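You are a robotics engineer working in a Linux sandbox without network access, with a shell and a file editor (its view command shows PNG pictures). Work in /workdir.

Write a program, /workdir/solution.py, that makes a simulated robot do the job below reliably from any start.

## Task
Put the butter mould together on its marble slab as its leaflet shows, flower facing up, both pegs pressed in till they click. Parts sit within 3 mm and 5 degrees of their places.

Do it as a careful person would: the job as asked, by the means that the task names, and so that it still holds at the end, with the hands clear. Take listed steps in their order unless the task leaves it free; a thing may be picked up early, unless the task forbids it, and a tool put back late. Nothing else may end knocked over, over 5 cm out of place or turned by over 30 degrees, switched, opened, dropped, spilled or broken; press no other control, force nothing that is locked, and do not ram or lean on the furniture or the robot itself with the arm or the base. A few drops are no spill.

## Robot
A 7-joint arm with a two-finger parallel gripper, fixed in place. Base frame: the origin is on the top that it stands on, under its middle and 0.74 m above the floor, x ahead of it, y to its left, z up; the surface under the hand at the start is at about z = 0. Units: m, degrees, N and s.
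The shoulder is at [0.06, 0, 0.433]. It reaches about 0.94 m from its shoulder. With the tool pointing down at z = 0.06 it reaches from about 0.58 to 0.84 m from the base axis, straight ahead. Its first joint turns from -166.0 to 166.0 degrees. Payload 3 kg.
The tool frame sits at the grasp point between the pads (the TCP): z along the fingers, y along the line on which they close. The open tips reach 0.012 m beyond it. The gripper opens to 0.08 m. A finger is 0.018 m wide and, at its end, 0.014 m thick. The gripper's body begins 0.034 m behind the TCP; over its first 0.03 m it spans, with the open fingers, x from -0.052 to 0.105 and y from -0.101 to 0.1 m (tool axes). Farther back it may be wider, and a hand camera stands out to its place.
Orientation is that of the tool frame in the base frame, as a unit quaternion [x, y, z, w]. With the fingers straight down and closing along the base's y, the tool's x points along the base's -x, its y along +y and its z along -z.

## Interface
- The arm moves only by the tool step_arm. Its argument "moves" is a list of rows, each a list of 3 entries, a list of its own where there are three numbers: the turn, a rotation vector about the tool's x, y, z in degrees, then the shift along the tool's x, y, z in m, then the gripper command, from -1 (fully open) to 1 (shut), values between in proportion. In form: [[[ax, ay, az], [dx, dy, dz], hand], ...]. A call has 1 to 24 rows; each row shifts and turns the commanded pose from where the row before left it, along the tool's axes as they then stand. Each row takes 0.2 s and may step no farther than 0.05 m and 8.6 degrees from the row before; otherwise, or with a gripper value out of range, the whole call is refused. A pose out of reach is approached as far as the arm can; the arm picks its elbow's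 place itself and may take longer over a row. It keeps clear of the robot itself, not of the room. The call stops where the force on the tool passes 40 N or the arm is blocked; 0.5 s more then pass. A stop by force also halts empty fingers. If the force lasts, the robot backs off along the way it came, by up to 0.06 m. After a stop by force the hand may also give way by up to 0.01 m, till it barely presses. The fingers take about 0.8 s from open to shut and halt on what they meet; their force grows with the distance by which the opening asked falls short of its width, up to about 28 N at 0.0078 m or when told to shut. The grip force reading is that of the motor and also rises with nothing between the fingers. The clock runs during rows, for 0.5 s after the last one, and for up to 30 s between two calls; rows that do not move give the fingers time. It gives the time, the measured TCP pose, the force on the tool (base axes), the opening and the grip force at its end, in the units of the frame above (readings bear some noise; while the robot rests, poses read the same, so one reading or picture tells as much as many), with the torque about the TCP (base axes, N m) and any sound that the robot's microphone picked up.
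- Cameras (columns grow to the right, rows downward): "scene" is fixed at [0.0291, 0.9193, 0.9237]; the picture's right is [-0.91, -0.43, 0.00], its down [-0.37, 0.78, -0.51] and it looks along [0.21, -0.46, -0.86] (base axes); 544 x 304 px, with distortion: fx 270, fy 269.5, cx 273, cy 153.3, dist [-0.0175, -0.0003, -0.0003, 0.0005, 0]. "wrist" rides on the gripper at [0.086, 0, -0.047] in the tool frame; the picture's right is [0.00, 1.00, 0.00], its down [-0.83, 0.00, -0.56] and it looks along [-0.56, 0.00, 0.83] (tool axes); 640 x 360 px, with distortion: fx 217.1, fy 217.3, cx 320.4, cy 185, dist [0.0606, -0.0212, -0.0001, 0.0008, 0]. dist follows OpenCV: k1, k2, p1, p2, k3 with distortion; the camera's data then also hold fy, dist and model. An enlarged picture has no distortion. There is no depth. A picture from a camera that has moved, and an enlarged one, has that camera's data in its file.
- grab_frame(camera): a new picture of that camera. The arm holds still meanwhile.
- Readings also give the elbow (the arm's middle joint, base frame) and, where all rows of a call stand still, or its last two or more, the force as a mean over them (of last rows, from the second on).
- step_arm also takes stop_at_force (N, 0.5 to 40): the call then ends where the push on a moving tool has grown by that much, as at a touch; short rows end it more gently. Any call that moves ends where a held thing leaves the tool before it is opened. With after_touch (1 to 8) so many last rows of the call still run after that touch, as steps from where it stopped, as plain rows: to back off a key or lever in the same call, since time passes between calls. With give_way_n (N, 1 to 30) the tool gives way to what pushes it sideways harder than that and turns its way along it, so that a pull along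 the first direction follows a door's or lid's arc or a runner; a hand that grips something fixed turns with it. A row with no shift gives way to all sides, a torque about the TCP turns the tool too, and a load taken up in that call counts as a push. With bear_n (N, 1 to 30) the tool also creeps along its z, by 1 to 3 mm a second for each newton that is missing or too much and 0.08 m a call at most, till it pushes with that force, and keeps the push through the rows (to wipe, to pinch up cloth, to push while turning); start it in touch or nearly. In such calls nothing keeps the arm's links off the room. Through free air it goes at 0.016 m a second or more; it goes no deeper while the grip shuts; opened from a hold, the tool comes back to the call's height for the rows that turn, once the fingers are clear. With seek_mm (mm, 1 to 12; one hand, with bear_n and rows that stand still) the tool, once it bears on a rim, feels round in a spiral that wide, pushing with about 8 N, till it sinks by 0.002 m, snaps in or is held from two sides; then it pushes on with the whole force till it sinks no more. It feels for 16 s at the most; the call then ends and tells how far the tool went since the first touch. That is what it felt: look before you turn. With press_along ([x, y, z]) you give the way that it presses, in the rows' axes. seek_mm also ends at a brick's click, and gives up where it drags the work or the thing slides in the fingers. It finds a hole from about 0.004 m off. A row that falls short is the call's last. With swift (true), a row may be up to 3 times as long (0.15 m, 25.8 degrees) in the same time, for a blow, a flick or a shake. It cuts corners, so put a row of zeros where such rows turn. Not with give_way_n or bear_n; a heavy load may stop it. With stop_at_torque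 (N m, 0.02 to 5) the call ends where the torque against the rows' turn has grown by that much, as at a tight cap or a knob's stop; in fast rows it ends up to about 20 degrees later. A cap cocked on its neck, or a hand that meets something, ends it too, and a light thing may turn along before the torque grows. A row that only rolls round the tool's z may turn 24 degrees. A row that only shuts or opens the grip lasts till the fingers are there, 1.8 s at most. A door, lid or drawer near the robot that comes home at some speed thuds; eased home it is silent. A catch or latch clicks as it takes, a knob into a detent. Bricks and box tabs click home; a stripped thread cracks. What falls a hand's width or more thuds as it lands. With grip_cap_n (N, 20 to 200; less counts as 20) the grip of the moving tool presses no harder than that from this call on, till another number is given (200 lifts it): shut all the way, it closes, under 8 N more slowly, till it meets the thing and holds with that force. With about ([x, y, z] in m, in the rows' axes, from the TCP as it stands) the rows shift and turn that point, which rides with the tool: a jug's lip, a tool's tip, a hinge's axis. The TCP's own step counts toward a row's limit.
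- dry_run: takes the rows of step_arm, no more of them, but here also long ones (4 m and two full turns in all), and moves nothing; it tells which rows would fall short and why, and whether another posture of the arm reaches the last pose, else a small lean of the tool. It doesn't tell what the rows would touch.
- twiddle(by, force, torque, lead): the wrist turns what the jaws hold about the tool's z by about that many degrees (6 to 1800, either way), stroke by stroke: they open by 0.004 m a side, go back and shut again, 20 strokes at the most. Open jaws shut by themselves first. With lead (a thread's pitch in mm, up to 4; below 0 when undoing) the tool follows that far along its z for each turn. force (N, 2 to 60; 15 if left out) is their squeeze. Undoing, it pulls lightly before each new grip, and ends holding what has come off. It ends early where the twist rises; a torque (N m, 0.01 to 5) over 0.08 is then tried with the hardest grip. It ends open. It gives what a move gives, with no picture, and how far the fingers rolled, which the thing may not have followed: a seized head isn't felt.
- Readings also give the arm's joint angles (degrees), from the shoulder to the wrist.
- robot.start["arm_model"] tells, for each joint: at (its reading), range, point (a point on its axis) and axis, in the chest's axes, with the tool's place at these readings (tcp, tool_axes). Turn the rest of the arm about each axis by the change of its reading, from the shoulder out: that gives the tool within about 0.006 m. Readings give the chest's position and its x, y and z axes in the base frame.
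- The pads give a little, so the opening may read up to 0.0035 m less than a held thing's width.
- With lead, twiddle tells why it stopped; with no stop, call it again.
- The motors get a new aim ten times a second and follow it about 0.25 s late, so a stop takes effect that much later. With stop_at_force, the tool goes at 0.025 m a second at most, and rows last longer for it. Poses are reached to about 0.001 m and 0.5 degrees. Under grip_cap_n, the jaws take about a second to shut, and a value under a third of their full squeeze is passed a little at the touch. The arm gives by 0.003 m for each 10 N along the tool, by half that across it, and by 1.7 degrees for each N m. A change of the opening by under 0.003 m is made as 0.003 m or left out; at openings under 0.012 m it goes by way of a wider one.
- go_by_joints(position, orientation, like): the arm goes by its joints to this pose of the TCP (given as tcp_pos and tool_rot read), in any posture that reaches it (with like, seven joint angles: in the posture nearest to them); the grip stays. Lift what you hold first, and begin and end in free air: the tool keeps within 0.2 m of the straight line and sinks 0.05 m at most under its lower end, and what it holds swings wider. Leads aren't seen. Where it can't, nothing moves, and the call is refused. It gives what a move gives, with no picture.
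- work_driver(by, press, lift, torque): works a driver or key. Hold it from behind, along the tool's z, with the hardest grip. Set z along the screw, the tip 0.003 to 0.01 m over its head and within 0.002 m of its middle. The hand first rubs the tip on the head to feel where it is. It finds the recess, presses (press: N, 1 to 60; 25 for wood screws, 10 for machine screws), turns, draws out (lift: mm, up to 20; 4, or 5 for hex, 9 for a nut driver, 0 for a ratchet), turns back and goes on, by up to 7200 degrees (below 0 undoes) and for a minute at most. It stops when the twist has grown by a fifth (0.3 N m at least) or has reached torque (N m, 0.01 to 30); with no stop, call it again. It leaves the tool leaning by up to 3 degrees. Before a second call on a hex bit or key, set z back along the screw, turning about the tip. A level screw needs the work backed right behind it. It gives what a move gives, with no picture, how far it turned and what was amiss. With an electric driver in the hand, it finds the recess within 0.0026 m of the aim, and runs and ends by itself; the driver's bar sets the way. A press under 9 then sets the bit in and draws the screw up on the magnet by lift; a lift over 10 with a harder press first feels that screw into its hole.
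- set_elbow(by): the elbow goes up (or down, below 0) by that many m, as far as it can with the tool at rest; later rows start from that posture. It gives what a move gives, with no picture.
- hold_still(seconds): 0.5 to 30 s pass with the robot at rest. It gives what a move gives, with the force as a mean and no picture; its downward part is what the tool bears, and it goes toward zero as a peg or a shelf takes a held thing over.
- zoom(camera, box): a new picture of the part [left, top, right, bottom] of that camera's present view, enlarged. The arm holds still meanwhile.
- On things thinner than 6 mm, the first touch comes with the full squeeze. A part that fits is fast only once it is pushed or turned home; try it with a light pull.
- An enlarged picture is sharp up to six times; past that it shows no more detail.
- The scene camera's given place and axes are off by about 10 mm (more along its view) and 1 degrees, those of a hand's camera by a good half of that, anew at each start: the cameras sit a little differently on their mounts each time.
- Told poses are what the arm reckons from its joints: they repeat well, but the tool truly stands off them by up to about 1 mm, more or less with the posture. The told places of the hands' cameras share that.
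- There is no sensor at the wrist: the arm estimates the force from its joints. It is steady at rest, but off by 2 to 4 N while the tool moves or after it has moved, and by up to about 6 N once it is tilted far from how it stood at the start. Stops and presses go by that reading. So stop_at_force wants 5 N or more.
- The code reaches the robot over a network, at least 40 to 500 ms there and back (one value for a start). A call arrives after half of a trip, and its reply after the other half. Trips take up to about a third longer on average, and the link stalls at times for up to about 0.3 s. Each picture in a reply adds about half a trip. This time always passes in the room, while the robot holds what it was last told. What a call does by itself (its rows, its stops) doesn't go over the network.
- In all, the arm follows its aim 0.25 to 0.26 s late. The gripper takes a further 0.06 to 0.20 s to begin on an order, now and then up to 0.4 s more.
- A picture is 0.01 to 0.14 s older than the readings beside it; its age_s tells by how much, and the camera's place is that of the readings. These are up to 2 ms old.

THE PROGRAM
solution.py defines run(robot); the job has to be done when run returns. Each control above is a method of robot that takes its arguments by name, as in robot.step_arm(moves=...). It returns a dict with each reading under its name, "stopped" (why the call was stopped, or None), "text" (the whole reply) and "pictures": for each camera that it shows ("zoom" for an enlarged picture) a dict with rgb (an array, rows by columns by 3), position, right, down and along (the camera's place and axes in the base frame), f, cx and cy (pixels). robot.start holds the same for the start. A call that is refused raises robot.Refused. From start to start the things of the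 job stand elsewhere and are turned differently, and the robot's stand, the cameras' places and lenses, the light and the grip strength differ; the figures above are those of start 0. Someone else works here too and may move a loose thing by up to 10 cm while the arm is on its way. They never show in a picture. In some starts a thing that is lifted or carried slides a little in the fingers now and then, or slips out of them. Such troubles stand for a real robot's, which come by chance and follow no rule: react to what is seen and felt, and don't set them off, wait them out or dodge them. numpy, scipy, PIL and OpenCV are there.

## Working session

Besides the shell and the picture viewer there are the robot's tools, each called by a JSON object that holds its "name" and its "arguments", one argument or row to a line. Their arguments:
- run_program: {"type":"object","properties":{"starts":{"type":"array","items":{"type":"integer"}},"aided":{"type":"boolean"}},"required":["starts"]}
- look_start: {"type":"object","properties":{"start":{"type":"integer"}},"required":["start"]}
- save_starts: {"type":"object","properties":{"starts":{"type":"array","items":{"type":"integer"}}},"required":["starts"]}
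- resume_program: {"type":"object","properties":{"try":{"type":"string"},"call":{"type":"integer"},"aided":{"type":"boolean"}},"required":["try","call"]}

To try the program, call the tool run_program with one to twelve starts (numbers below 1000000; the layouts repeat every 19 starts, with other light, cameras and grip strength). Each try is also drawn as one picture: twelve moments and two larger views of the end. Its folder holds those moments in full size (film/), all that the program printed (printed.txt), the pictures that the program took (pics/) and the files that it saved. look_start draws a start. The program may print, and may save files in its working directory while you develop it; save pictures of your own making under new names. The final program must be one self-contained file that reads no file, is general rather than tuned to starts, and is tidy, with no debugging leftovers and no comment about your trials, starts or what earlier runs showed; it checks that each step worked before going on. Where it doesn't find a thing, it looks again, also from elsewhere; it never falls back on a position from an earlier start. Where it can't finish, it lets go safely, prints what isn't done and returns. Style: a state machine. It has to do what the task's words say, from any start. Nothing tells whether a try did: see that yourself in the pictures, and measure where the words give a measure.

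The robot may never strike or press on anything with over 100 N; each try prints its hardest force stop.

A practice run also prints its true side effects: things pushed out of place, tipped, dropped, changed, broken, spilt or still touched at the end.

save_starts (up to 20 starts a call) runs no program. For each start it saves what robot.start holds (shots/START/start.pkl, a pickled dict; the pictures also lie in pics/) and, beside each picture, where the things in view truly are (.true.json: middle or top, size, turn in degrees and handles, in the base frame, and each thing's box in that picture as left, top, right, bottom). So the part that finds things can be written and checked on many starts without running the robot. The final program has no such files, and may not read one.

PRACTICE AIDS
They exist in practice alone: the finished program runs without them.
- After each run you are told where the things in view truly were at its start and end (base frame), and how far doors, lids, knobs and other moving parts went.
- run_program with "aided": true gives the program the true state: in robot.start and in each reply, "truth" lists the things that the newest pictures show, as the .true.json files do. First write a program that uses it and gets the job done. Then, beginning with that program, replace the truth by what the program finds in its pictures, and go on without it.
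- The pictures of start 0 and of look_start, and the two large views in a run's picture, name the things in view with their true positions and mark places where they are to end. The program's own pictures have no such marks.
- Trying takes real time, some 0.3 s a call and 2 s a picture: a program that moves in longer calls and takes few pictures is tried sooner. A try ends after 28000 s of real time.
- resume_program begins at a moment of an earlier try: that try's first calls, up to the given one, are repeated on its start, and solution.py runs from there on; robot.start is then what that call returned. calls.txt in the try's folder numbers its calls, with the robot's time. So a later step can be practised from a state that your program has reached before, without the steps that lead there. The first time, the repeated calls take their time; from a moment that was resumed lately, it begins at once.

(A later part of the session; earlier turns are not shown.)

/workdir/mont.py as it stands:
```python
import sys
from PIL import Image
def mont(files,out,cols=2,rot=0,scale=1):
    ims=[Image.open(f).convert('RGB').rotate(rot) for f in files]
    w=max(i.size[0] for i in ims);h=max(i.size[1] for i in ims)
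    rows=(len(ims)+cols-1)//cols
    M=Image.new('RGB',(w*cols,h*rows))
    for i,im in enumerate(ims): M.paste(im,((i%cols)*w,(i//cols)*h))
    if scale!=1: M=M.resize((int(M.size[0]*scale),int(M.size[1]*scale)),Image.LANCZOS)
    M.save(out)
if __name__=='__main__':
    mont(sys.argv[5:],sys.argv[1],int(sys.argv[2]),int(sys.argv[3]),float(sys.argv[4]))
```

View /tmp/a.png

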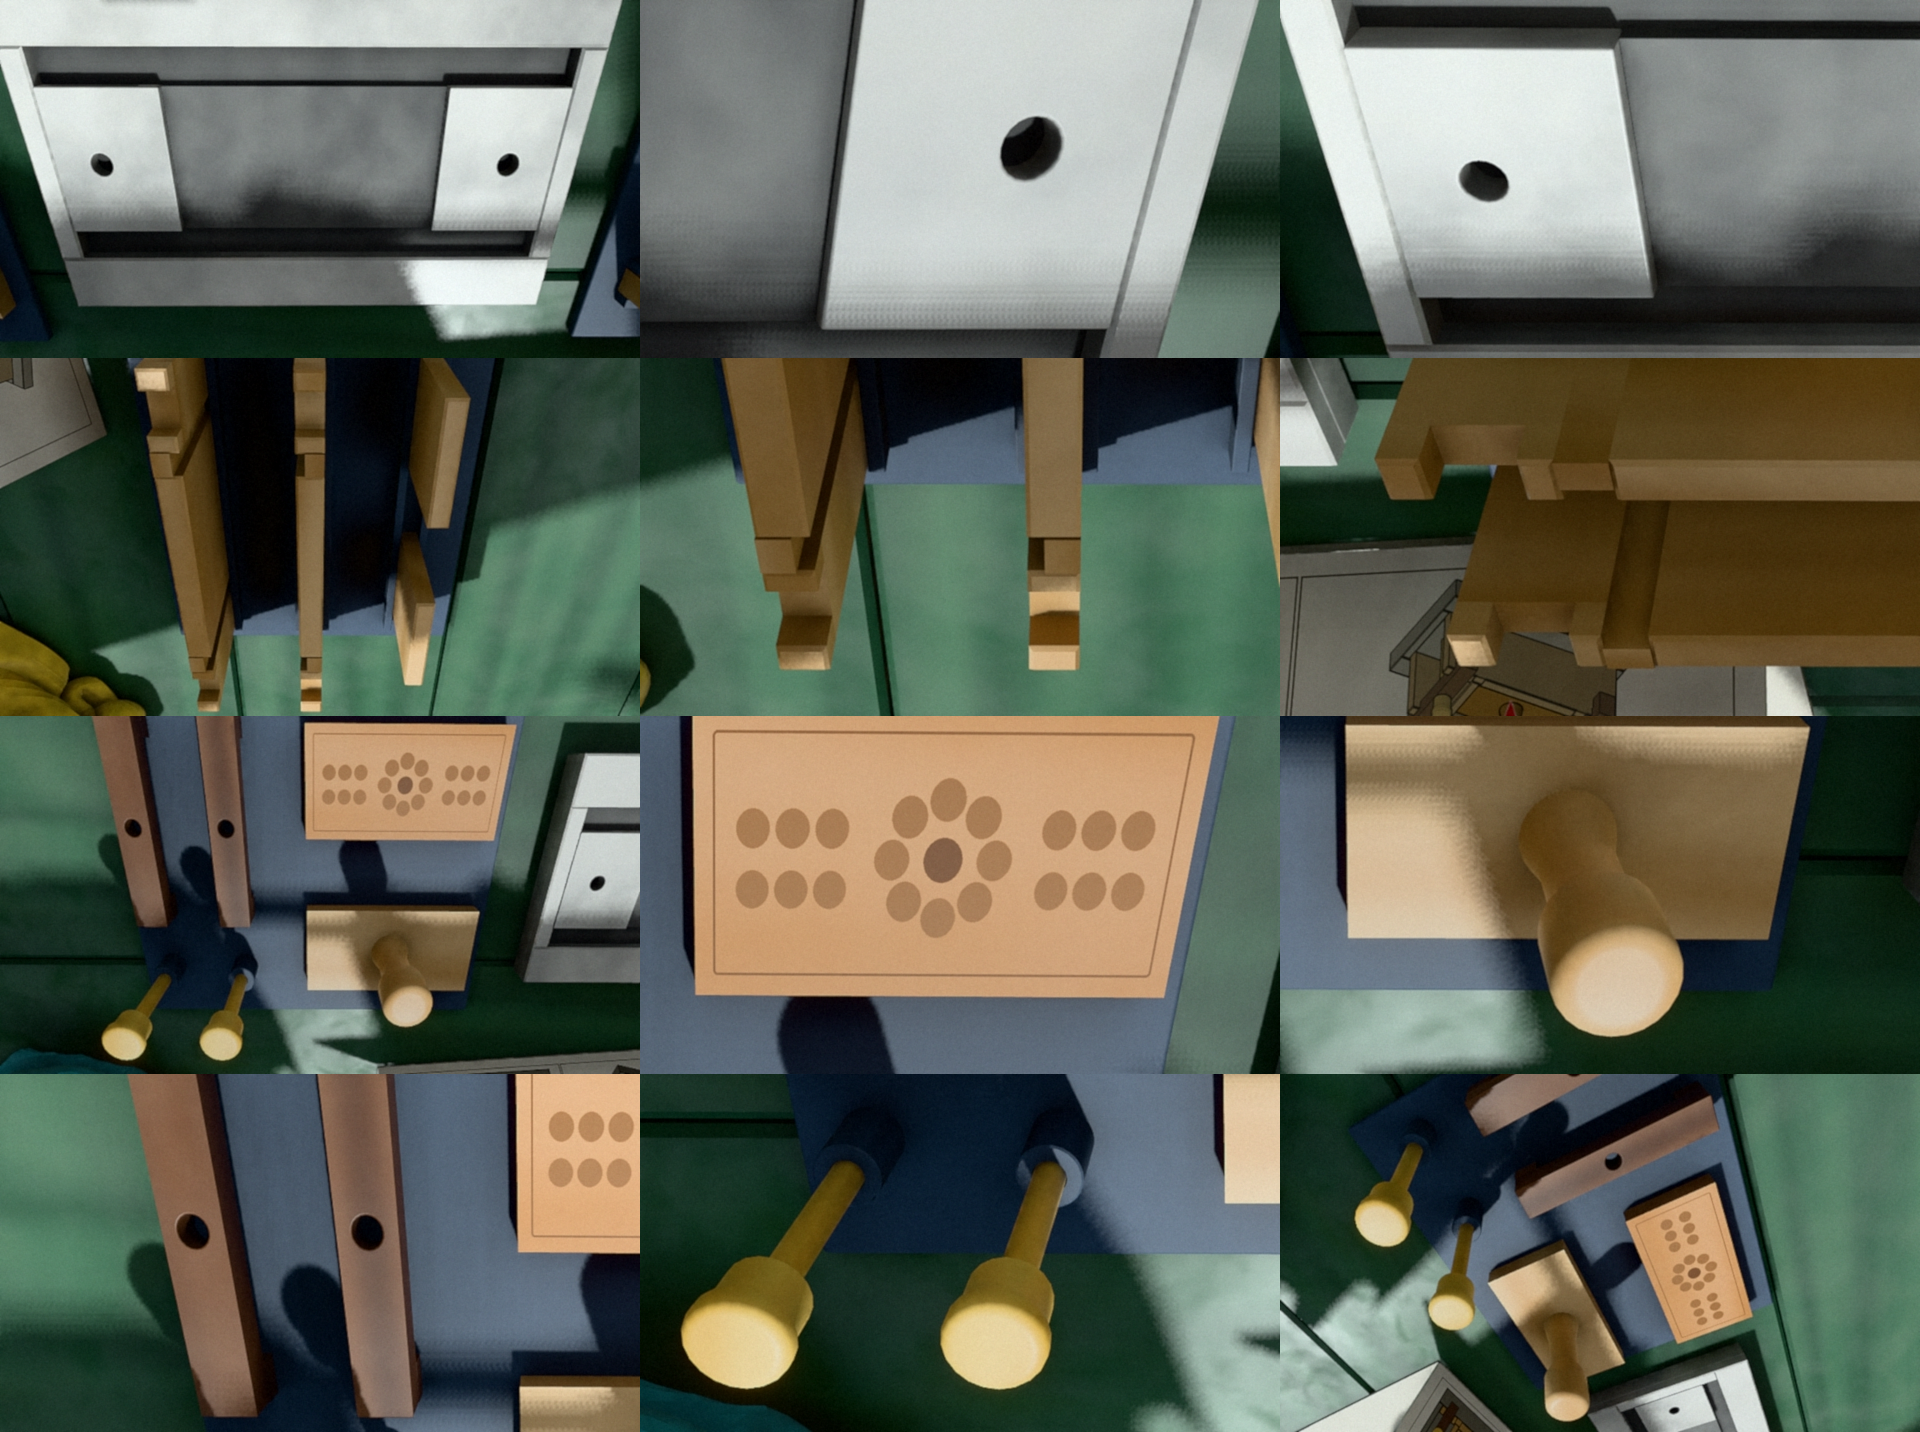

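```bash
cd /workdir/dev; cat > lib1.py <<'E'
import json, math, pickle
import numpy as np
from PIL import Image
from scipy.spatial.transform import Rotation as Rot
np.set_printoptions(precision=1, suppress=True, linewidth=200)
DOWN = np.diag([-1., 1., -1.])
CAM_P = np.array([85.6, 0, -47.7])
def rz(d): return Rot.from_euler('z', d, degrees=True).as_matrix()
def ry(d): return Rot.from_euler('y', d, degrees=True).as_matrix()
def rx(d): return Rot.from_euler('x', d, degrees=True).as_matrix()
def tool(yaw, pitch=0.): return rz(yaw) @ DOWN @ ry(pitch)
def V(*a): return np.array(a, float)
class Arm:
    def __init__(s, robot):
        s.robot = robot; s.last = robot.start; s.grip = 1 - robot.start['gripper_width']/.04
        s.grip = -1. if s.grip < -.95 else s.grip
        s.sync()
    def sync(s):
        s.p = np.array(s.last['tcp_pos'])*1e3; s.R = Rot.from_quat(s.last['tool_rot']).as_matrix()
    def rows(s, p, R, v=30, w=7.):
        d = np.asarray(p) - s.p; rv = Rot.from_matrix(s.R.T @ R).as_rotvec()
        n = max(1, math.ceil(np.linalg.norm(d) / v), math.ceil(np.degrees(np.linalg.norm(rv)) / w))
        out = []; Rc = s.R
        for i in range(n):
            out.append([np.degrees(rv / n).tolist(), (Rc.T @ d / n/1e3).tolist(), s.grip])
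            Rc = Rc @ Rot.from_rotvec(rv / n).as_matrix()
        return out
    def say(s, tag):
        l = s.last
        extra = {k: v for k, v in l.items() if k not in ('stopped','text','t','tcp_pos','tool_rot','force','torque','gripper_width','grip_force','joint angles','elbow','chest position','chest axes','pictures','truth')}
        print(tag, s.p, 'F', l['force'], 'T', l['torque'], 'w %.1f' % (l['gripper_width']*1e3), l['grip_force'], l['stopped'] or '', extra or '')
    def move(s, p, R=None, v=30, w=7., say=None, **kw):
        R = s.R if R is None else R
        rows = s.rows(p, R, v, w)
        for i in range(0, len(rows), 24):
            s.last = s.robot.step_arm(moves=rows[i:i+24], **kw)
            if s.last['stopped']: break
        s.sync()
        err = s.p - p; er = np.degrees(Rot.from_matrix(R.T @ s.R).as_rotvec())
        if say or s.last['stopped'] or np.abs(err).max() > 3: s.say('%s err %s %s' % (say, err, er))
        return s.last
    def fine(s, p, R, say=None):
        for i in range(4):
            s.move(p, R, v=10); s.hold()
            err = s.p - p; er = np.degrees(Rot.from_matrix(R.T @ s.R).as_rotvec())
            if np.abs(err[:2]).max() < .3 and np.abs(er).max() < .25: break
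            if i < 3: s.move(p+[0,0,4], R)
        if say: s.say('%s n%d err %s %s' % (say, i, err, er.round(2).tolist()))
    def hold(s, t=.5, say=None):
        s.last = s.robot.hold_still(seconds=t); s.sync()
        if say: s.say(say)
    def hand(s, w, say=None, **kw):
        s.grip = float(np.clip(1 - w/40, -1, 1))
        s.last = s.robot.step_arm(moves=[[[0,0,0],[0,0,0],s.grip]], **kw)
        s.sync()
        if say: s.say(say)
    def shot(s, name, box=None, cam='wrist'):
        if box is None:
            r = s.robot.grab_frame(camera=cam); pic = r['pictures'][cam]
        else:
            r = s.robot.zoom(camera=cam, box=box); pic = r['pictures']['zoom']
        Image.fromarray(pic['rgb']).save(name + '.png')
        d = {k: v for k, v in pic.items() if k != 'rgb'}; d['tcp'] = s.p; d['R'] = s.R; d['q'] = s.last['joint angles']; d['w']=s.last['gripper_width']*1e3
        pickle.dump(d, open(name + '.pkl', 'wb'))
        return r
    def shots(s, name):
        s.hold(); s.shot(name); s.shot(name+'_0',[160,95,480,275]); s.shot(name+'_1',[160,0,480,180])
def transfer(A, name, pick, Rp, wopen, put, Rq, hover, zup=220, force=8, wrel=None):
    A.move(V(*A.p[:2], zup)); A.move(V(*pick[:2], zup), Rp); A.hand(wopen)
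    A.move(pick+[0,0,70], Rp); A.shots(name+'_pre')
    A.move(pick+[0,0,25], Rp); A.fine(pick, Rp, say='at pick'); A.hand(0, say='grip'); A.shots(name+'_grip')
    A.move(pick+[0,0,40], Rp, v=10); A.move(V(*pick[:2], zup), Rp, say='lifted'); A.shots(name+'_up')
    A.move(V(*put[:2], zup), Rq); A.move(put+[0,0,hover+15], Rq); A.fine(put+[0,0,hover], Rq, say='hover'); A.shots(name+'_hover')
    A.move(put-[0,0,3], Rq, v=5, stop_at_force=force, say='down'); A.hold(say='rest'); A.shots(name+'_down')
def release(A, w, up=60):
    A.hand(w, say='open'); A.move(A.p+[0,0,up])
E
cat > e5.py <<'E'
def run(robot):
    A = Arm(robot)
    A.move(V(*A.p[:2], 330)); A.move(V(380,200,300), tool(90))
    transfer(A, 'print', V(260,237,25.5), tool(90), 72, V(310,440,37.5), tool(90), 10)
    print(A.last['text'])
    release(A, 66); A.shots('print_done')
    R0 = tool(90-.4)
    transfer(A, 'long1', V(309.5,738,74), R0, 40, V(310-33.9,480,82), tool(90), 24)
    release(A, 30); A.shots('long1_done')
    transfer(A, 'long2', V(369.5,737.6,74), R0, 40, V(310+33.9,480,82), tool(90), 24)
    release(A, 30); A.shots('long2_done')
E
cat lib1.py e5.py > ../solution.py
```

```text
(no output)
```

{"name": "run_program", "arguments": {
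  "starts": [6],
  "aided": true
}}

```text
start 6: the program ran to its end; ended at 146 s after 167 calls; force stops 0; side effects: none; picture: runs/008_start6/film.png
truly, at the start (base frame, m): grooved marble slab middle [0.31, 0.48, 0.012], turned -90.0 degrees; long mould board middle [0.31, 0.738, 0.047], turned -90.0 degrees; short mould board middle [0.25, 0.793, 0.043], turned -90.0 degrees; walnut yoke middle [0.28, 0.18, 0.022], turned -90.0 degrees; long mould board middle [0.37, 0.737, 0.047], turned 90.0 degrees; short mould board middle [0.249, 0.683, 0.043], turned -90.0 degrees; walnut yoke middle [0.28, 0.13, 0.022], turned -90.0 degrees; carved flower print middle [0.26, 0.277, 0.015], turned -90.0 degrees; butter plunger middle [0.355, 0.277, 0.054], turned -90.0 degrees; boxwood peg middle [0.37, 0.18, 0.06], turned 180.0 degrees; boxwood peg middle [0.37, 0.13, 0.06], turned 180.0 degrees; teal swim shorts middle [0.545, 0.029, 0.031], its own corners (two of the hem, then the upper outer ends) [[0.502, 0.061, 0.001], [0.532, -0.051, 0.001], [0.578, -0.013, 0.004], [0.599, 0.022, 0.001]], the middle of its top edge [0.655, 0.006, 0.02], 24% lying open; mould parts board middle [0.31, 0.225, 0.017], turned -90.0 degrees; butter mould leaflet middle [0.538, 0.496, 0.133], turned -85.0 degrees
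truly, at the end (base frame, m): grooved marble slab middle [0.31, 0.48, 0.012], turned -90.0 degrees; long mould board middle [0.276, 0.479, 0.055], turned -90.0 degrees; short mould board middle [0.25, 0.793, 0.043], turned -90.0 degrees; walnut yoke middle [0.28, 0.18, 0.022], turned -90.0 degrees; long mould board middle [0.344, 0.486, 0.059], turned 90.0 degrees; short mould board middle [0.249, 0.683, 0.043], turned -90.0 degrees; walnut yoke middle [0.28, 0.13, 0.022], turned -90.0 degrees; carved flower print middle [0.31, 0.48, 0.027], turned -90.0 degrees; butter plunger middle [0.355, 0.277, 0.054], turned -90.0 degrees; boxwood peg middle [0.37, 0.18, 0.06], turned 180.0 degrees; boxwood peg middle [0.37, 0.13, 0.06], turned 180.0 degrees; butter mould leaflet middle [0.538, 0.496, 0.133], turned -85.0 degrees; mould parts board middle [0.31, 0.225, 0.017], turned -90.0 degrees; mould board rack middle [0.309, 0.738, 0.009], turned -90.0 degrees
row 1 (row 1: the arm is stretched; short by 0.016 m and 0.0 degrees)', "joints allow a turn about the tool's z of": [140.0, -190.0]}
None err [-1.5 -5.2 17.1] [-0.1 -0.1  0.1] [368.  732.4  91.1] F [-0.8, 1.0, -0.2] T [-0.16, -0.12, -0.16] w 40.0 0.1  {'out of reach, approached as far as the arm can': 'row 1 (row 1: the arm is stretched; short by 0.008 m and 0.0 degrees)', "joints allow a turn about the tool's z of": [140.0, -190.0]}
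None err [-1.5 -5.3 11.8] [-0.  -0.2  0. ] [368.  732.3  89.8] F [-0.1, 0.9, 0.1] T [-0.13, -0.05, -0.09] w 40.0 0.1  {'out of reach, approached as far as the arm can': 'row 1 (row 1: the arm is stretched; short by 0.013 m and 0.0 degrees)', "joints allow a turn about the tool's z of": [140.0, -190.0]}
None err [-1.7 -5.4 14.8] [-0.  -0.2  0. ] [367.8 732.2  88.8] F [0.6, 0.6, 0.2] T [-0.08, 0.07, -0.06] w 40.0 0.0  {'out of reach, approached as far as the arm can': 'row 1 (row 1: the arm is stretched; short by 0.007 m and 0.0 degrees)', "joints allow a turn about the tool's z of": [140.0, -190.0]}
at pick n3 err [-1.7 -5.4 14.8] [-0.0, -0.16, 0.0] [367.8 732.2  88.8] F [0.6, 0.6, 0.3] T [-0.07, 0.05, -0.06] w 40.0 0.0  {'mean force': [0.58, 0.6, 0.27]}
grip [367.7 732.2  88.8] F [0.5, 0.9, 0.3] T [-0.08, 0.07, -0.06] w 11.5 33.9  {'mean force': [0.55, 0.64, 0.33], "joints allow a turn about the tool's z of": [140.0, -190.0]}
lifted err [0.8 1.1 0. ] [-0.2  0.   0. ] [370.3 738.7 220. ] F [0.4, -0.1, -1.9] T [-0.09, 0.09, -0.06] w 11.5 33.9  {"joints allow a turn about the tool's z of": [150.0, -190.0]}
hover n1 err [0.2 0.2 1.3] [-0.08, -0.08, -0.16] [344.1 480.2 107.3] F [-0.1, 0.9, -2.0] T [0.0, -0.05, -0.09] w 11.5 33.7  {'mean force': [-0.16, 0.77, -2.04]}
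down err [ 0.5  0.3 24.6] [-0.1  0.1 -0.2] [344.4 480.3 103.6] F [-0.1, 1.6, -1.3] T [-0.16, 0.01, -0.03] w 11.5 33.5 stopped in row 3: the force on the tool changed by as much as was asked; the commanded pose now lies on the row's line, as far along as the tool got {"joints allow a turn about the tool's z of": [190.0, -220.0], 'stopped in row 3': "the force on the tool changed by as much as was asked; the commanded pose now lies on the row's line, as far along as the tool got"}
rest [344.5 480.3 103.6] F [-0.3, 1.0, -1.1] T [0.01, 0.05, -0.01] w 11.5 33.7  {'mean force': [-0.37, 1.06, -0.81]}
open [344.3 480.  103.6] F [0.1, 1.9, -1.0] T [-0.15, 0.04, -0.05] w 30.3 0.1  {'mean force': [-0.03, 1.83, -1.05], "joints allow a turn about the tool's z of": [190.0, -220.0]}
```

```bash
cd /workdir; cut -c1-330 runs/008_start6/printed.txt | sed 's/{"joints allow.*//' | head -60; cd runs/008_start6; python3 ../../mont.py /tmp/a.png 3 0 1 print_{pre,grip,hover}.png print_hover_0.png print_down.png print_done.png long1_{pre,grip,hover}.png long1_hover_0.png long1_down.png long1_done.png
```

```text
at pick n1 err [ 0.1 -0.1  0.6] [0.0, 0.16, -0.08] [260.1 236.9  26.1] F [0.0, 0.5, 0.0] T [-0.08, -0.08, -0.2] w 72.2 0.0  {'mean force': [-0.09, 0.48, -0.12]}
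grip [260.1 236.8  26.1] F [-0.1, 0.5, -0.2] T [-0.1, -0.08, -0.2] w 53.3 33.8  {'mean force': [-0.16, 0.47, 0.11], "joints allow a turn about the tool's z of": [230.0, -240.0]}
lifted err [ 0.2 -0.1 -0.1] [-0.3 -0.2  0.4] [260.2 236.9 219.9] F [1.4, -0.2, -2.8] T [-0.01, 0.14, -0.18] w 53.3 33.5  
hover n2 err [-0.2  0.1  0.5] [-0.08, -0.24, -0.0] [309.8 440.1  48. ] F [0.8, 2.0, -1.2] T [-0.35, 0.05, -0.02] w 53.3 33.8  {'mean force': [0.78, 2.09, -1.14]}
down err [ 0.2 -0.5  3.3] [ 0.1  0.4 -0. ] [310.2 439.5  37.8] F [-0.2, 1.6, -0.2] T [-0.19, -0.04, 0.04] w 53.3 33.5 stopped in row 3: the force on the tool changed by as much as was asked; the commanded pose now lies on the row's line, as far along as the tool got 
rest [310.3 439.5  37.8] F [-0.3, 1.0, -1.1] T [-0.18, -0.06, 0.06] w 53.3 33.9  {'mean force': [-0.41, 1.0, -0.48]}
t: 42.7
tcp_pos: [0.3103, 0.4395, 0.0378]
tool_rot: [0.707, -0.707, 0.004, 0.002]
force: [-0.2, 0.9, -0.9]
mean force: [-0.25, 1.01, -0.7]
torque: [-0.16, -0.05, 0.05]
gripper_width: 0.0533
grip_force: 34.3
joint angles: [50.9, 43.0, 5.9, 127.1, -23.0, 11.3, -12.2]
elbow: [0.2269, 0.2191, 0.608]
chest position: [-0.0001, 0.0001, 0.4329]
chest axes: [[1.0, 0.0, 0.0], [0.0, 1.0, 0.0], [0.0, 0.0, 1.0]]
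open [310.  439.6  37.7] F [-0.6, 0.5, -1.4] T [-0.11, -0.07, 0.04] w 66.2 0.0  {'mean force': [-0.43, 0.67, -1.11], "joints allow a turn about the tool's z of": [190.0, -230.0]}
at pick n3 err [-0.6  0.1  0.7] [0.24, 0.08, 0.25] [308.9 738.1  74.7] F [0.0, 1.1, -0.8] T [-0.13, -0.04, -0.12] w 40.3 0.1  {'mean force': [-0.06, 1.02, -0.86]}
grip [308.7 738.2  74.7] F [0.6, 1.3, -0.2] T [-0.12, -0.07, -0.12] w 11.8 34.1  {'mean force': [0.39, 1.18, -0.56], "joints allow a turn about the tool's z of": [140.0, -200.0]}
lifted err [-0.1  0.1 -0.2] [0.4 0.1 0.2] [309.4 738.1 219.8] F [0.2, 0.4, -2.2] T [-0.12, 0.01, -0.02] w 11.8 33.7  
hover n3 err [-0.3 -0.4  0.3] [0.08, 0.08, -0.08] [275.8 479.6 106.3] F [0.7, -0.3, -2.8] T [0.0, -0.02, 0.04] w 11.8 33.7  {'mean force': [0.63, -0.31, -2.73]}
down err [0.  1.  3.8] [ 0.   0.  -0.1] [276.1 481.   82.8] F [1.1, 1.4, 0.3] T [-0.17, 0.17, -0.04] w 11.8 34.2 stopped in row 6: the force on the tool changed by as much as was asked; the commanded pose now lies on the row's line, as far along as the tool got 
rest [275.6 480.2  82.7] F [1.7, 2.2, -0.4] T [-0.23, 0.18, -0.05] w 11.8 33.4  {'mean force': [1.27, 1.63, 0.09]}
open [275.6 480.2  82.7] F [1.3, 1.4, -0.3] T [-0.18, 0.2, -0.03] w 30.0 0.0  {'mean force': [1.33, 1.45, -0.23], "joints allow a turn about the tool's z of": [190.0, -230.0]}
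None err [-1.  -1.8 11.6] [-0.1 -0.1  0. ] [368.5 735.8 110.6] F [-0.7, 0.6, -0.7] T [-0.07, -0.07, -0.15] w 40.0 0.1  {'out of reach, approached as far as the arm can': 'row 2 (row 2: the arm is stretched; short by 0.012 m and 0.0 degrees)', "joints allow a turn about the tool's z of": [140.0, -190.0]}
None err [-0.8 -3.3 28.1] [-0.  -0.2  0. ] [368.7 734.3 102.1] F [0.3, 0.9, -0.4] T [-0.11, -0.12, -0.17] w 40.0 0.1  {'out of reach, approached as far as the arm can': 'row 2 (row 2: the arm is stretched; short by 0.01 m and 0.0 degrees)', "joints allow a turn about the tool's z of": [140.0, -190.0]}
None err [-1.1 -3.7 20.8] [-0.  -0.2  0. ] [368.4 733.9  98.8] F [-0.5, 0.4, -0.5] T [-0.15, -0.12, -0.03] w 40.0 0.0  {'out of reach, approached as far as the arm can': 'row 1 (row 1: the arm is stretched; short by 0.021 m and 0.0 degrees)', "joints allow a turn about the tool's z of": [140.0, -190.0]}
None err [-1.2 -4.3 21. ] [-0.  -0.2  0. ] [368.3 733.3  95. ] F [-1.5, 1.3, -1.1] T [-0.21, -0.29, -0.12] w 40.0 0.1  {'out of reach, approached as far as the arm can': 'row 1 (row 1: the arm is stretched; short by 0.005 m and 0.0 degrees)', "joints allow a turn about the tool's z of": [140.0, -190.0]}
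None err [-1.2 -4.7 14.5] [-0.  -0.2  0.1] [368.3 732.9  92.5] F [-0.3, 1.0, -0.4] T [-0.15, -0.09, -0.12] w 40.0 0.1  {'out of reach, approached as far as the arm can': 'row 1 (row 1: the arm is stretched; short by 0.016 m and 0.0 degrees)', "joints allow a turn about the tool's z of": [140.0, -190.0]}
None err [-1.5 -5.2 17.1] [-0.1 -0.1  0.1] [368.  732.4  91.1] F [-0.8, 1.0, -0.2] T [-0.16, -0.12, -0.16] w 40.0 0.1  {'out of reach, approached as far as the arm can': 'row 1 (row 1: the arm is stretched; short by 0.008 m and 0.0 degrees)', "joints allow a turn about the tool's z of": [140.0, -190.0]}
None err [-1.5 -5.3 11.8] [-0.  -0.2  0. ] [368.  732.3  89.8] F [-0.1, 0.9, 0.1] T [-0.13, -0.05, -0.09] w 40.0 0.1  {'out of reach, approached as far as the arm can': 'row 1 (row 1: the arm is stretched; short by 0.013 m and 0.0 degrees)', "joints allow a turn about the tool's z of": [140.0, -190.0]}
None err [-1.7 -5.4 14.8] [-0.  -0.2  0. ] [367.8 732.2  88.8] F [0.6, 0.6, 0.2] T [-0.08, 0.07, -0.06] w 40.0 0.0  {'out of reach, approached as far as the arm can': 'row 1 (row 1: the arm is stretched; short by 0.007 m and 0.0 degrees)', "joints allow a turn about the tool's z of": [140.0, -190.0]}
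at pick n3 err [-1.7 -5.4 14.8] [-0.0, -0.16, 0.0] [367.8 732.2  88.8] F [0.6, 0.6, 0.3] T [-0.07, 0.05, -0.06] w 40.0 0.0  {'mean force': [0.58, 0.6, 0.27]}
grip [367.7 732.2  88.8] F [0.5, 0.9, 0.3] T [-0.08, 0.07, -0.06] w 11.5 33.9  {'mean force': [0.55, 0.64, 0.33], "joints allow a turn about the tool's z of": [140.0, -190.0]}
lifted err [0.8 1.1 0. ] [-0.2  0.   0. ] [370.3 738.7 220. ] F [0.4, -0.1, -1.9] T [-0.09, 0.09, -0.06] w 11.5 33.9  
hover n1 err [0.2 0.2 1.3] [-0.08, -0.08, -0.16] [344.1 480.2 107.3] F [-0.1, 0.9, -2.0] T [0.0, -0.05, -0.09] w 11.5 33.7  {'mean force': [-0.16, 0.77, -2.04]}
down err [ 0.5  0.3 24.6] [-0.1  0.1 -0.2] [344.4 480.3 103.6] F [-0.1, 1.6, -1.3] T [-0.16, 0.01, -0.03] w 11.5 33.5 stopped in row 3: the force on the tool changed by as much as was asked; the commanded pose now lies on the row's line, as far along as the tool got 
rest [344.5 480.3 103.6] F [-0.3, 1.0, -1.1] T [0.01, 0.05, -0.01] w 11.5 33.7  {'mean force': [-0.37, 1.06, -0.81]}
open [344.3 480.  103.6] F [0.1, 1.9, -1.0] T [-0.15, 0.04, -0.05] w 30.3 0.1  {'mean force': [-0.03, 1.83, -1.05], "joints allow a turn about the tool's z of": [190.0, -220.0]}
```

View /tmp/a.png

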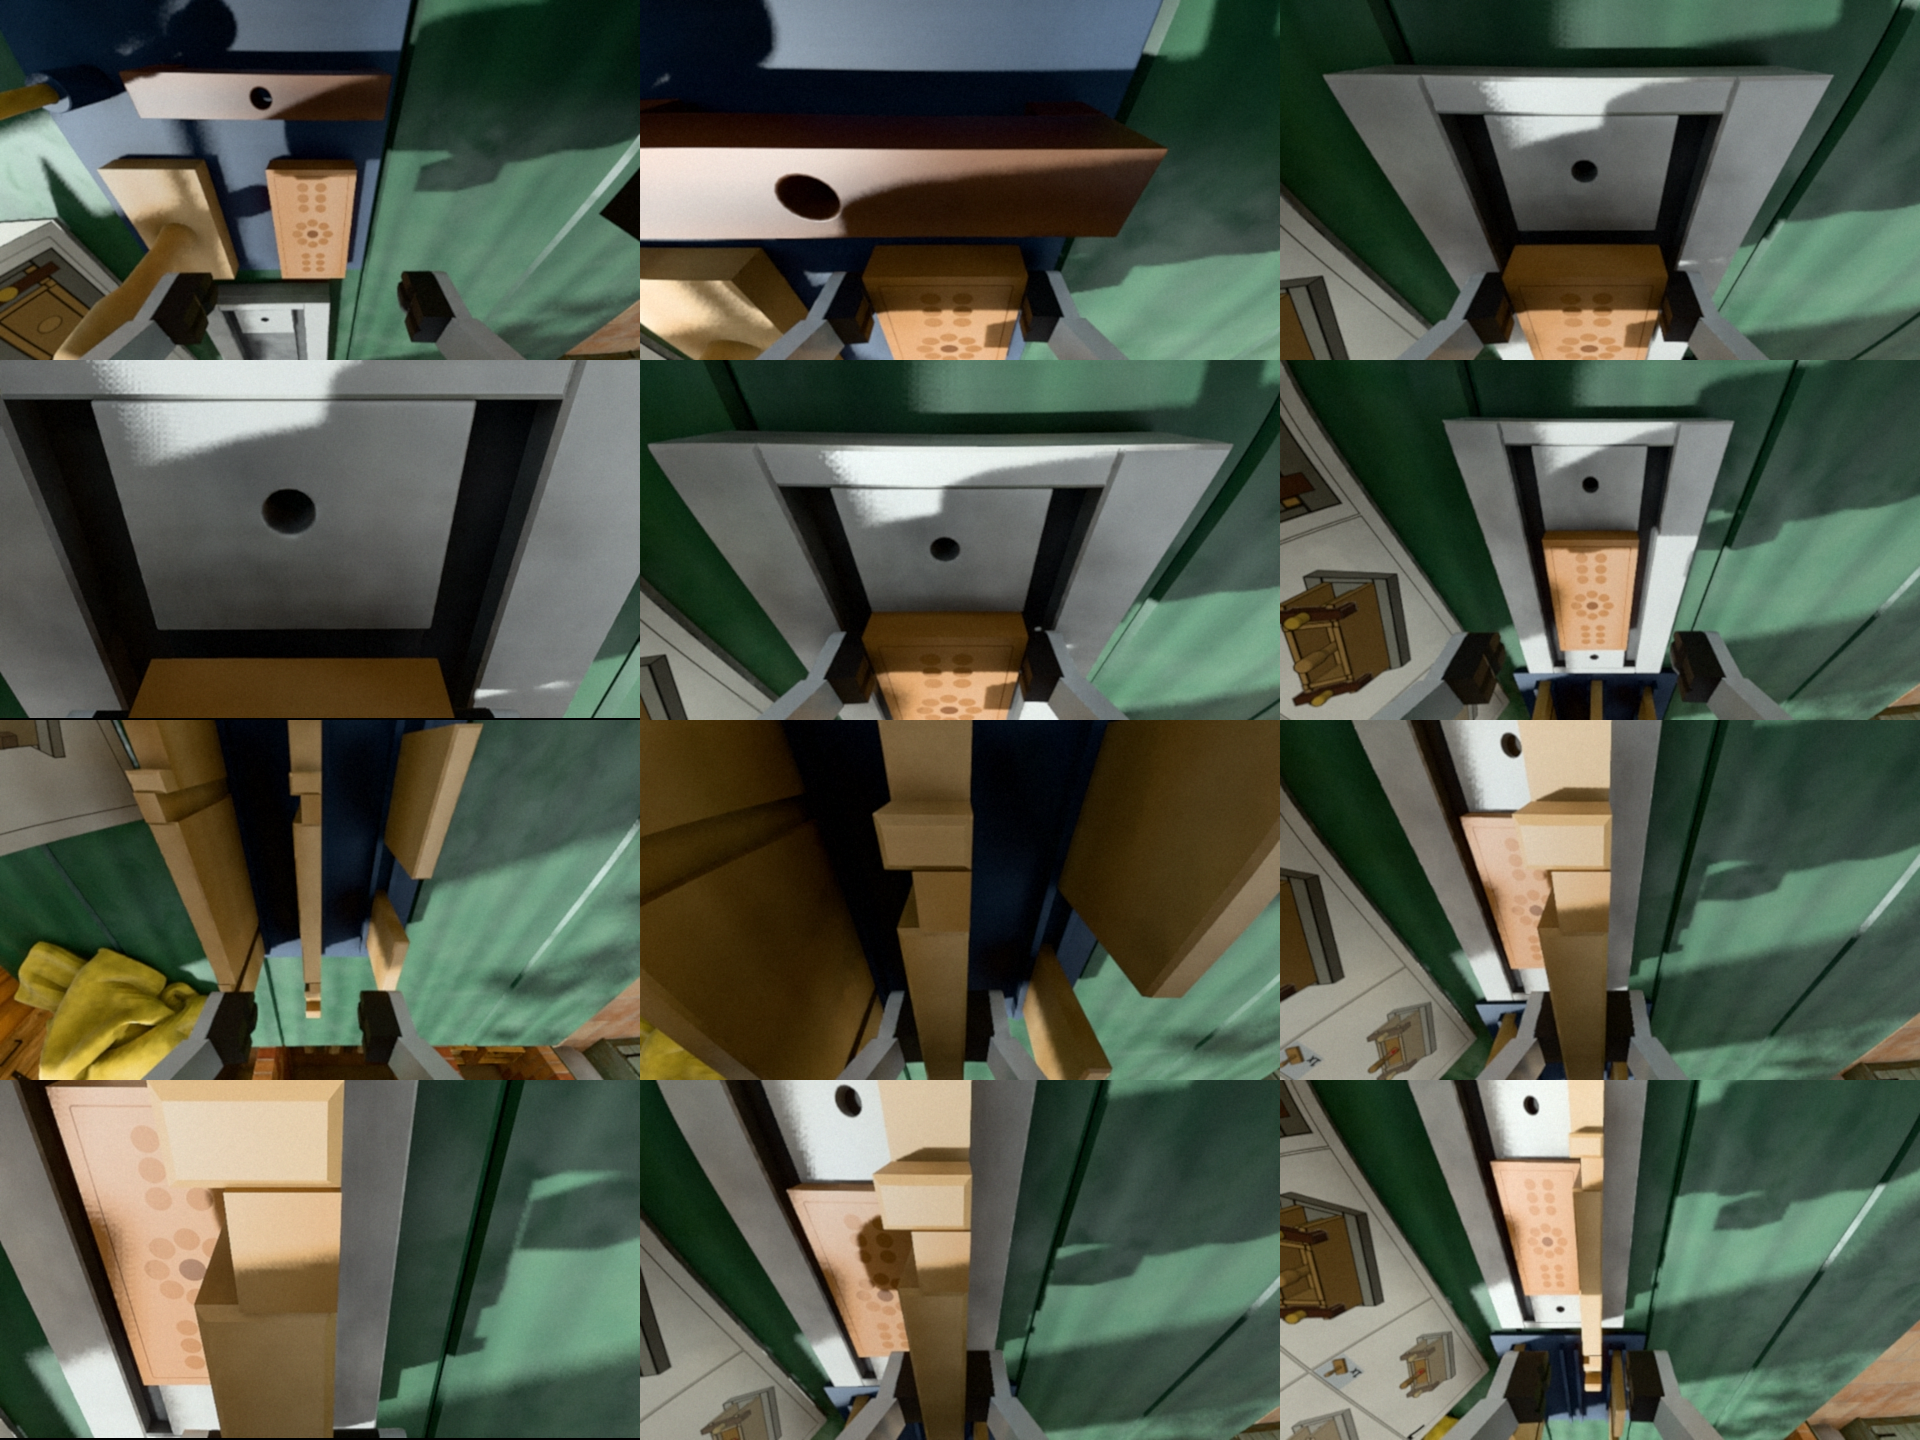

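```bash
cd /workdir; sed -n '95,125p' runs/008_start6/calls.txt | cut -c1-150; cd dev; cat > e6.py <<'E'
def run(robot):
    A = Arm(robot)
    R0 = tool(90-.4, 12)
    transfer(A, 'long2', V(369.3,737.6-30,74), R0, 40, V(310+33.9,450,82), tool(90,12), 24)
    release(A, 30); A.shots('long2_done')
    transfer(A, 'short1', V(249.1,683.5,66), tool(90-.4), 40, V(310,540,82), tool(0), 76)
    release(A, 30); A.shots('short1_done')
    transfer(A, 'short2', V(249.9,793.4,66), tool(90-.4,15), 40, V(310,420,82), tool(0,15), 76)
    release(A, 30); A.shots('short2_done')
E
sed -i "s/'chest axes','pictures','truth')/'chest axes','pictures','truth','mean force') and 'joints allow' not in k and 'stopped in' not in k/; s/l\['stopped'\] or '', extra/(l['stopped'] or '')[:40], extra/" lib1.py; cat lib1.py e6.py > ../solution.py
```

```text
95 87.4 s step_arm
96 88.2 s step_arm
97 89.2 s hold_still
98 90.3 s hold_still
99 90.4 s grab_frame
100 90.7 s zoom
101 90.9 s zoom
102 93.2 s step_arm
103 94.3 s hold_still
104 95.4 s hold_still
105 95.5 s grab_frame
106 95.8 s zoom
107 96.1 s zoom
108 97.4 s step_arm
109 98.4 s step_arm
110 99.5 s hold_still
111 99.6 s grab_frame
112 99.9 s zoom
113 100.2 s zoom
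114 101.6 s step_arm
115 104.2 s step_arm
116 105.4 s step_arm
117 106.6 s step_arm
118 107.7 s hold_still
119 107.8 s grab_frame
120 108.0 s zoom
121 108.3 s zoom
122 109.5 s step_arm
123 110.5 s step_arm
124 111.5 s hold_still
125 112.5 s step_arm
```

{"name": "resume_program", "arguments": {
  "try": "runs/008_start6",
  "call": 110,
  "aided": true
}}

```text
start 6: the program ran to its end; ended at 244 s after 165 calls; force stops 0; side effects: none; picture: runs/009_start6/film.png
truly, at the start (base frame, m): grooved marble slab middle [0.31, 0.48, 0.012], turned -90.0 degrees; long mould board middle [0.31, 0.738, 0.047], turned -90.0 degrees; short mould board middle [0.25, 0.793, 0.043], turned -90.0 degrees; walnut yoke middle [0.28, 0.18, 0.022], turned -90.0 degrees; long mould board middle [0.37, 0.737, 0.047], turned 90.0 degrees; short mould board middle [0.249, 0.683, 0.043], turned -90.0 degrees; walnut yoke middle [0.28, 0.13, 0.022], turned -90.0 degrees; carved flower print middle [0.26, 0.277, 0.015], turned -90.0 degrees; butter plunger middle [0.355, 0.277, 0.054], turned -90.0 degrees; boxwood peg middle [0.37, 0.18, 0.06], turned 180.0 degrees; boxwood peg middle [0.37, 0.13, 0.06], turned 180.0 degrees; teal swim shorts middle [0.545, 0.029, 0.031], its own corners (two of the hem, then the upper outer ends) [[0.502, 0.061, 0.001], [0.532, -0.051, 0.001], [0.578, -0.013, 0.004], [0.599, 0.022, 0.001]], the middle of its top edge [0.655, 0.006, 0.02], 24% lying open; mould parts board middle [0.31, 0.225, 0.017], turned -90.0 degrees; butter mould leaflet middle [0.538, 0.496, 0.133], turned -85.0 degrees
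truly, at the end (base frame, m): grooved marble slab middle [0.31, 0.48, 0.012], turned -90.0 degrees; long mould board middle [0.276, 0.479, 0.055], turned -90.0 degrees; short mould board middle [0.25, 0.793, 0.043], turned -90.0 degrees; walnut yoke middle [0.28, 0.18, 0.022], turned -90.0 degrees; long mould board middle [0.369, 0.737, 0.047], turned 90.0 degrees; short mould board middle [0.204, 0.693, 0.015], turned -106.0 degrees; walnut yoke middle [0.28, 0.13, 0.022], turned -90.0 degrees; carved flower print middle [0.31, 0.48, 0.027], turned -90.0 degrees; butter plunger middle [0.355, 0.277, 0.054], turned -90.0 degrees; boxwood peg middle [0.37, 0.18, 0.06], turned 180.0 degrees; boxwood peg middle [0.37, 0.13, 0.06], turned 180.0 degrees; mould parts board middle [0.31, 0.225, 0.017], turned -90.0 degrees; butter mould leaflet middle [0.538, 0.496, 0.133], turned -85.0 degrees; mould board rack middle [0.309, 0.738, 0.009], turned -90.0 degrees
.3] T [-0.24, 0.13, -0.06] w 40.0 0.2  {'out of reach, approached as far as the arm can': 'row 1 (row 1: the arm is stretched; short by 0.024 m and 3.0 degrees)'}
None err [ 12.  -58.7 144.6] [-2.9 -2.7 19. ] [261.9 734.7 210.6] F [0.9, 1.8, -0.3] T [-0.23, 0.2, -0.06] w 40.0 0.0  {'out of reach, approached as far as the arm can': 'row 1 (row 1: the arm is stretched; short by 0.008 m and 1.0 degrees)'}
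None err [ 10.8 -58.3 137.3] [-2.8 -2.7 18.5] [260.7 735.1 207.3] F [-0.4, 1.5, -1.8] T [-0.28, -0.06, -0.03] w 40.0 0.0  {'out of reach, approached as far as the arm can': 'row 1 (row 1: the arm is stretched; short by 0.023 m and 3.0 degrees)'}
None err [ 11.  -58.4 139.3] [-2.8 -2.7 18.5] [260.9 735.  205.3] F [-0.1, 0.5, -1.4] T [-0.17, -0.06, 0.08] w 40.0 0.0  {'out of reach, approached as far as the arm can': 'row 1 (row 1: the arm is stretched; short by 0.008 m and 1.0 degrees)'}
None err [ 10.5 -59.1 133.5] [-2.7 -2.6 18.1] [260.4 734.3 203.5] F [0.3, 0.5, -0.5] T [-0.19, 0.08, -0.1] w 40.0 0.1  {'out of reach, approached as far as the arm can': 'row 1 (row 1: the arm is stretched; short by 0.028 m and 3.0 degrees)'}
None err [ 10.  -58.4 134.4] [-2.7 -2.6 18.1] [259.9 735.  200.4] F [-1.2, 1.4, -1.7] T [-0.34, -0.08, -0.12] w 40.0 0.0  {'out of reach, approached as far as the arm can': 'row 1 (row 1: the arm is stretched; short by 0.007 m and 1.0 degrees)'}
at pick n3 err [ 10.1 -58.4 134.5] [-2.66, -2.64, 18.05] [260.  735.  200.5] F [-1.2, 1.4, -1.7] T [-0.34, -0.08, -0.11] w 40.0 0.1  
grip [259.9 735.  200.5] F [-0.8, 0.9, -1.6] T [-0.31, -0.08, -0.12] w 0.0 26.6  
None err [  9.9 -58.3  93.3] [-2.5 -2.6 17.6] [259.8 735.1 199.3] F [-0.6, 0.6, -1.2] T [-0.23, -0.02, -0.08] w 0.0 26.4  {'out of reach, approached as far as the arm can': 'row 1 (row 1: the arm is stretched; short by 0.008 m and 1.0 degrees)'}
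lifted err [  8.8 -58.6 -19.9] [-2.5 -2.6 17.1] [258.7 734.8 200.1] F [-0.5, 0.2, -1.2] T [-0.18, -0.05, -0.13] w 0.0 26.2  {'out of reach, approached as far as the arm can': 'row 1 (row 1: the arm is stretched; short by 0.021 m and 6.0 degrees)'}
hover n1 err [-0.1  0.1  0. ] [0.08, 0.06, 0.24] [309.9 420.1 158. ] F [1.4, 1.1, -0.6] T [-0.16, 0.36, -0.11] w 0.0 26.6  
down err [ 0.   0.  -1.1] [-0.2 -0.1 -0.4] [310.  420.   77.9] F [-1.0, 0.1, -1.1] T [-0.06, -0.02, 0.01] w 0.0 26.6  
rest [309.9 420.   78.1] F [-1.0, 0.2, -1.2] T [-0.08, -0.02, 0.01] w 0.0 26.0  
open [309.9 420.   78. ] F [-1.0, 0.2, -1.2] T [-0.07, -0.03, 0.0] w 30.0 0.0
```

```bash
cd /workdir; grep -v "^None" runs/009_start6/printed.txt | cut -c1-200 | head -30; cd runs/009_start6; python3 ../../mont.py /tmp/a.png 3 0 1 short1_{pre,grip,up,hover,down,done}.png
```

```text
at pick n3 err [-5.  -9.9 48.8] [0.14, -0.23, -0.14] [364.3 697.7 122.8] F [0.6, -0.2, 0.1] T [-0.03, 0.1, 0.0] w 40.0 0.1  
grip [364.3 697.7 122.8] F [0.7, -0.2, 0.1] T [-0.02, 0.11, 0.0] w 0.0 26.3  
lifted err [ -1.6  -5.1 -24.2] [ 0.2 -0.2 -0.3] [367.7 702.5 195.8] F [0.6, 0.1, -0.9] T [-0.06, 0.18, -0.13] w 0.0 26.7  {'out of reach, approached as far as the arm can': 'row 4 (row 4: the arm is s
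hover n3 err [-0.5 -0.5 -0.3] [0.07, -0.23, 0.09] [343.4 449.5 105.7] F [0.7, -0.1, -0.7] T [-0.01, 0.15, -0.01] w 0.0 26.7  
down err [ 0.4 -0.3  0.2] [-0.2  0.3  0.1] [344.3 449.7  79.2] F [-1.3, 0.3, -0.6] T [-0.19, -0.06, -0.11] w 0.0 26.4  
rest [344.2 449.7  79.5] F [-1.3, 0.3, -0.6] T [-0.19, -0.06, -0.11] w 0.0 26.1  
open [344.2 449.7  79.4] F [-1.2, 0.3, -0.6] T [-0.2, -0.05, -0.11] w 30.0 0.1  
at pick n3 err [-0.2  0.1  0.1] [0.0, 0.0, 0.09] [248.9 683.6  66.1] F [0.8, -0.1, -1.0] T [-0.03, 0.07, -0.06] w 40.0 0.1  
grip [248.9 683.6  66.1] F [1.0, 0.1, -0.8] T [-0.04, 0.08, -0.05] w 10.0 34.5  
lifted err [-0.2 -0.1  1.2] [0.  0.  0.1] [248.9 683.4 221.2] F [-0.4, 0.6, -0.1] T [-0.13, -0.16, 0.02] w 0.0 26.7 stopped in row 4: the held thing left th {'heard': 'thud'}
hover n0 err [0.  0.3 0.6] [0.0, -0.23, 0.0] [310.  540.3 158.6] F [0.1, -0.6, -0.8] T [-0.12, 0.03, -0.05] w 0.0 26.5  
down err [ 0.5  0.5 -0.6] [ 0.  -0.2  0. ] [310.5 540.5  78.4] F [-0.7, 1.4, -1.2] T [-0.25, -0.12, -0.09] w 0.0 26.4  
rest [310.4 540.4  78.3] F [-0.4, 1.2, -0.7] T [-0.22, -0.08, -0.1] w 0.0 26.4  
open [310.4 540.4  78.2] F [-0.5, 1.4, -0.8] T [-0.23, -0.09, -0.1] w 30.0 0.0  
at pick n3 err [ 10.1 -58.4 134.5] [-2.66, -2.64, 18.05] [260.  735.  200.5] F [-1.2, 1.4, -1.7] T [-0.34, -0.08, -0.11] w 40.0 0.1  
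grip [259.9 735.  200.5] F [-0.8, 0.9, -1.6] T [-0.31, -0.08, -0.12] w 0.0 26.6  
lifted err [  8.8 -58.6 -19.9] [-2.5 -2.6 17.1] [258.7 734.8 200.1] F [-0.5, 0.2, -1.2] T [-0.18, -0.05, -0.13] w 0.0 26.2  {'out of reach, approached as far as the arm can': 'row 1 (row 1: the arm is
hover n1 err [-0.1  0.1  0. ] [0.08, 0.06, 0.24] [309.9 420.1 158. ] F [1.4, 1.1, -0.6] T [-0.16, 0.36, -0.11] w 0.0 26.6  
down err [ 0.   0.  -1.1] [-0.2 -0.1 -0.4] [310.  420.   77.9] F [-1.0, 0.1, -1.1] T [-0.06, -0.02, 0.01] w 0.0 26.6  
rest [309.9 420.   78.1] F [-1.0, 0.2, -1.2] T [-0.08, -0.02, 0.01] w 0.0 26.0  
open [309.9 420.   78. ] F [-1.0, 0.2, -1.2] T [-0.07, -0.03, 0.0] w 30.0 0.0  
```

View /tmp/a.png

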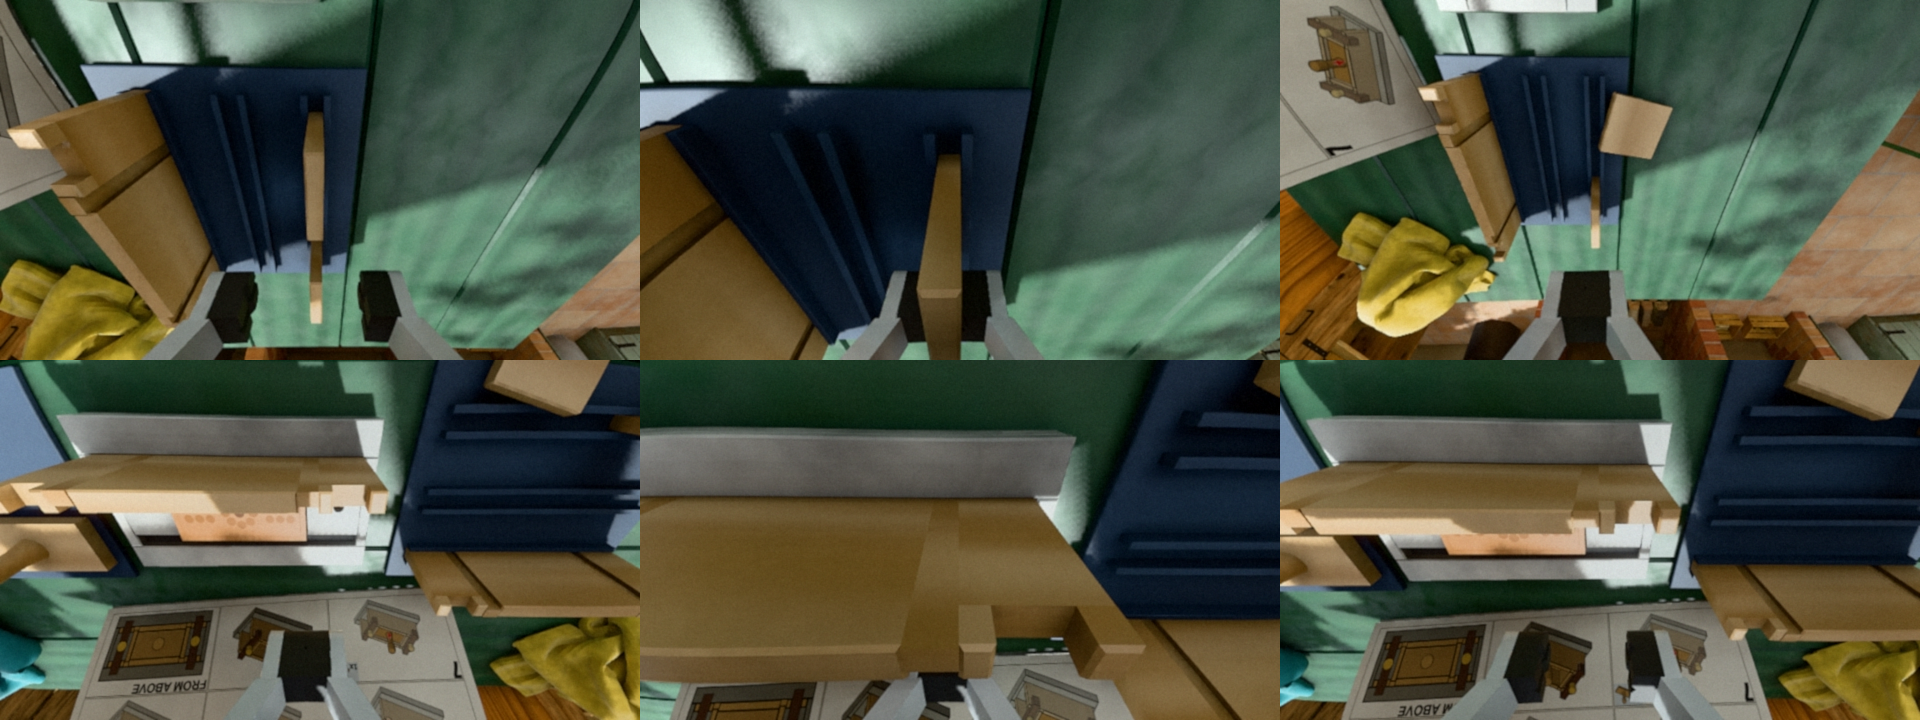

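```bash
cd /workdir/dev; sed -i 's/, 12)/, -12)/; s/90,12/90,-12/; s/,15)/,-18)/g' e6.py; cat e6.py; cat lib1.py e6.py > ../solution.py
```

```text
def run(robot):
    A = Arm(robot)
    R0 = tool(90-.4, -12)
    transfer(A, 'long2', V(369.3,737.6-30,74), R0, 40, V(310+33.9,450,82), tool(90,-12), 24)
    release(A, 30); A.shots('long2_done')
    transfer(A, 'short1', V(249.1,683.5,66), tool(90-.4), 40, V(310,540,82), tool(0), 76)
    release(A, 30); A.shots('short1_done')
    transfer(A, 'short2', V(249.9,793.4,66), tool(90-.4,-18), 40, V(310,420,82), tool(0,-18), 76)
    release(A, 30); A.shots('short2_done')
```

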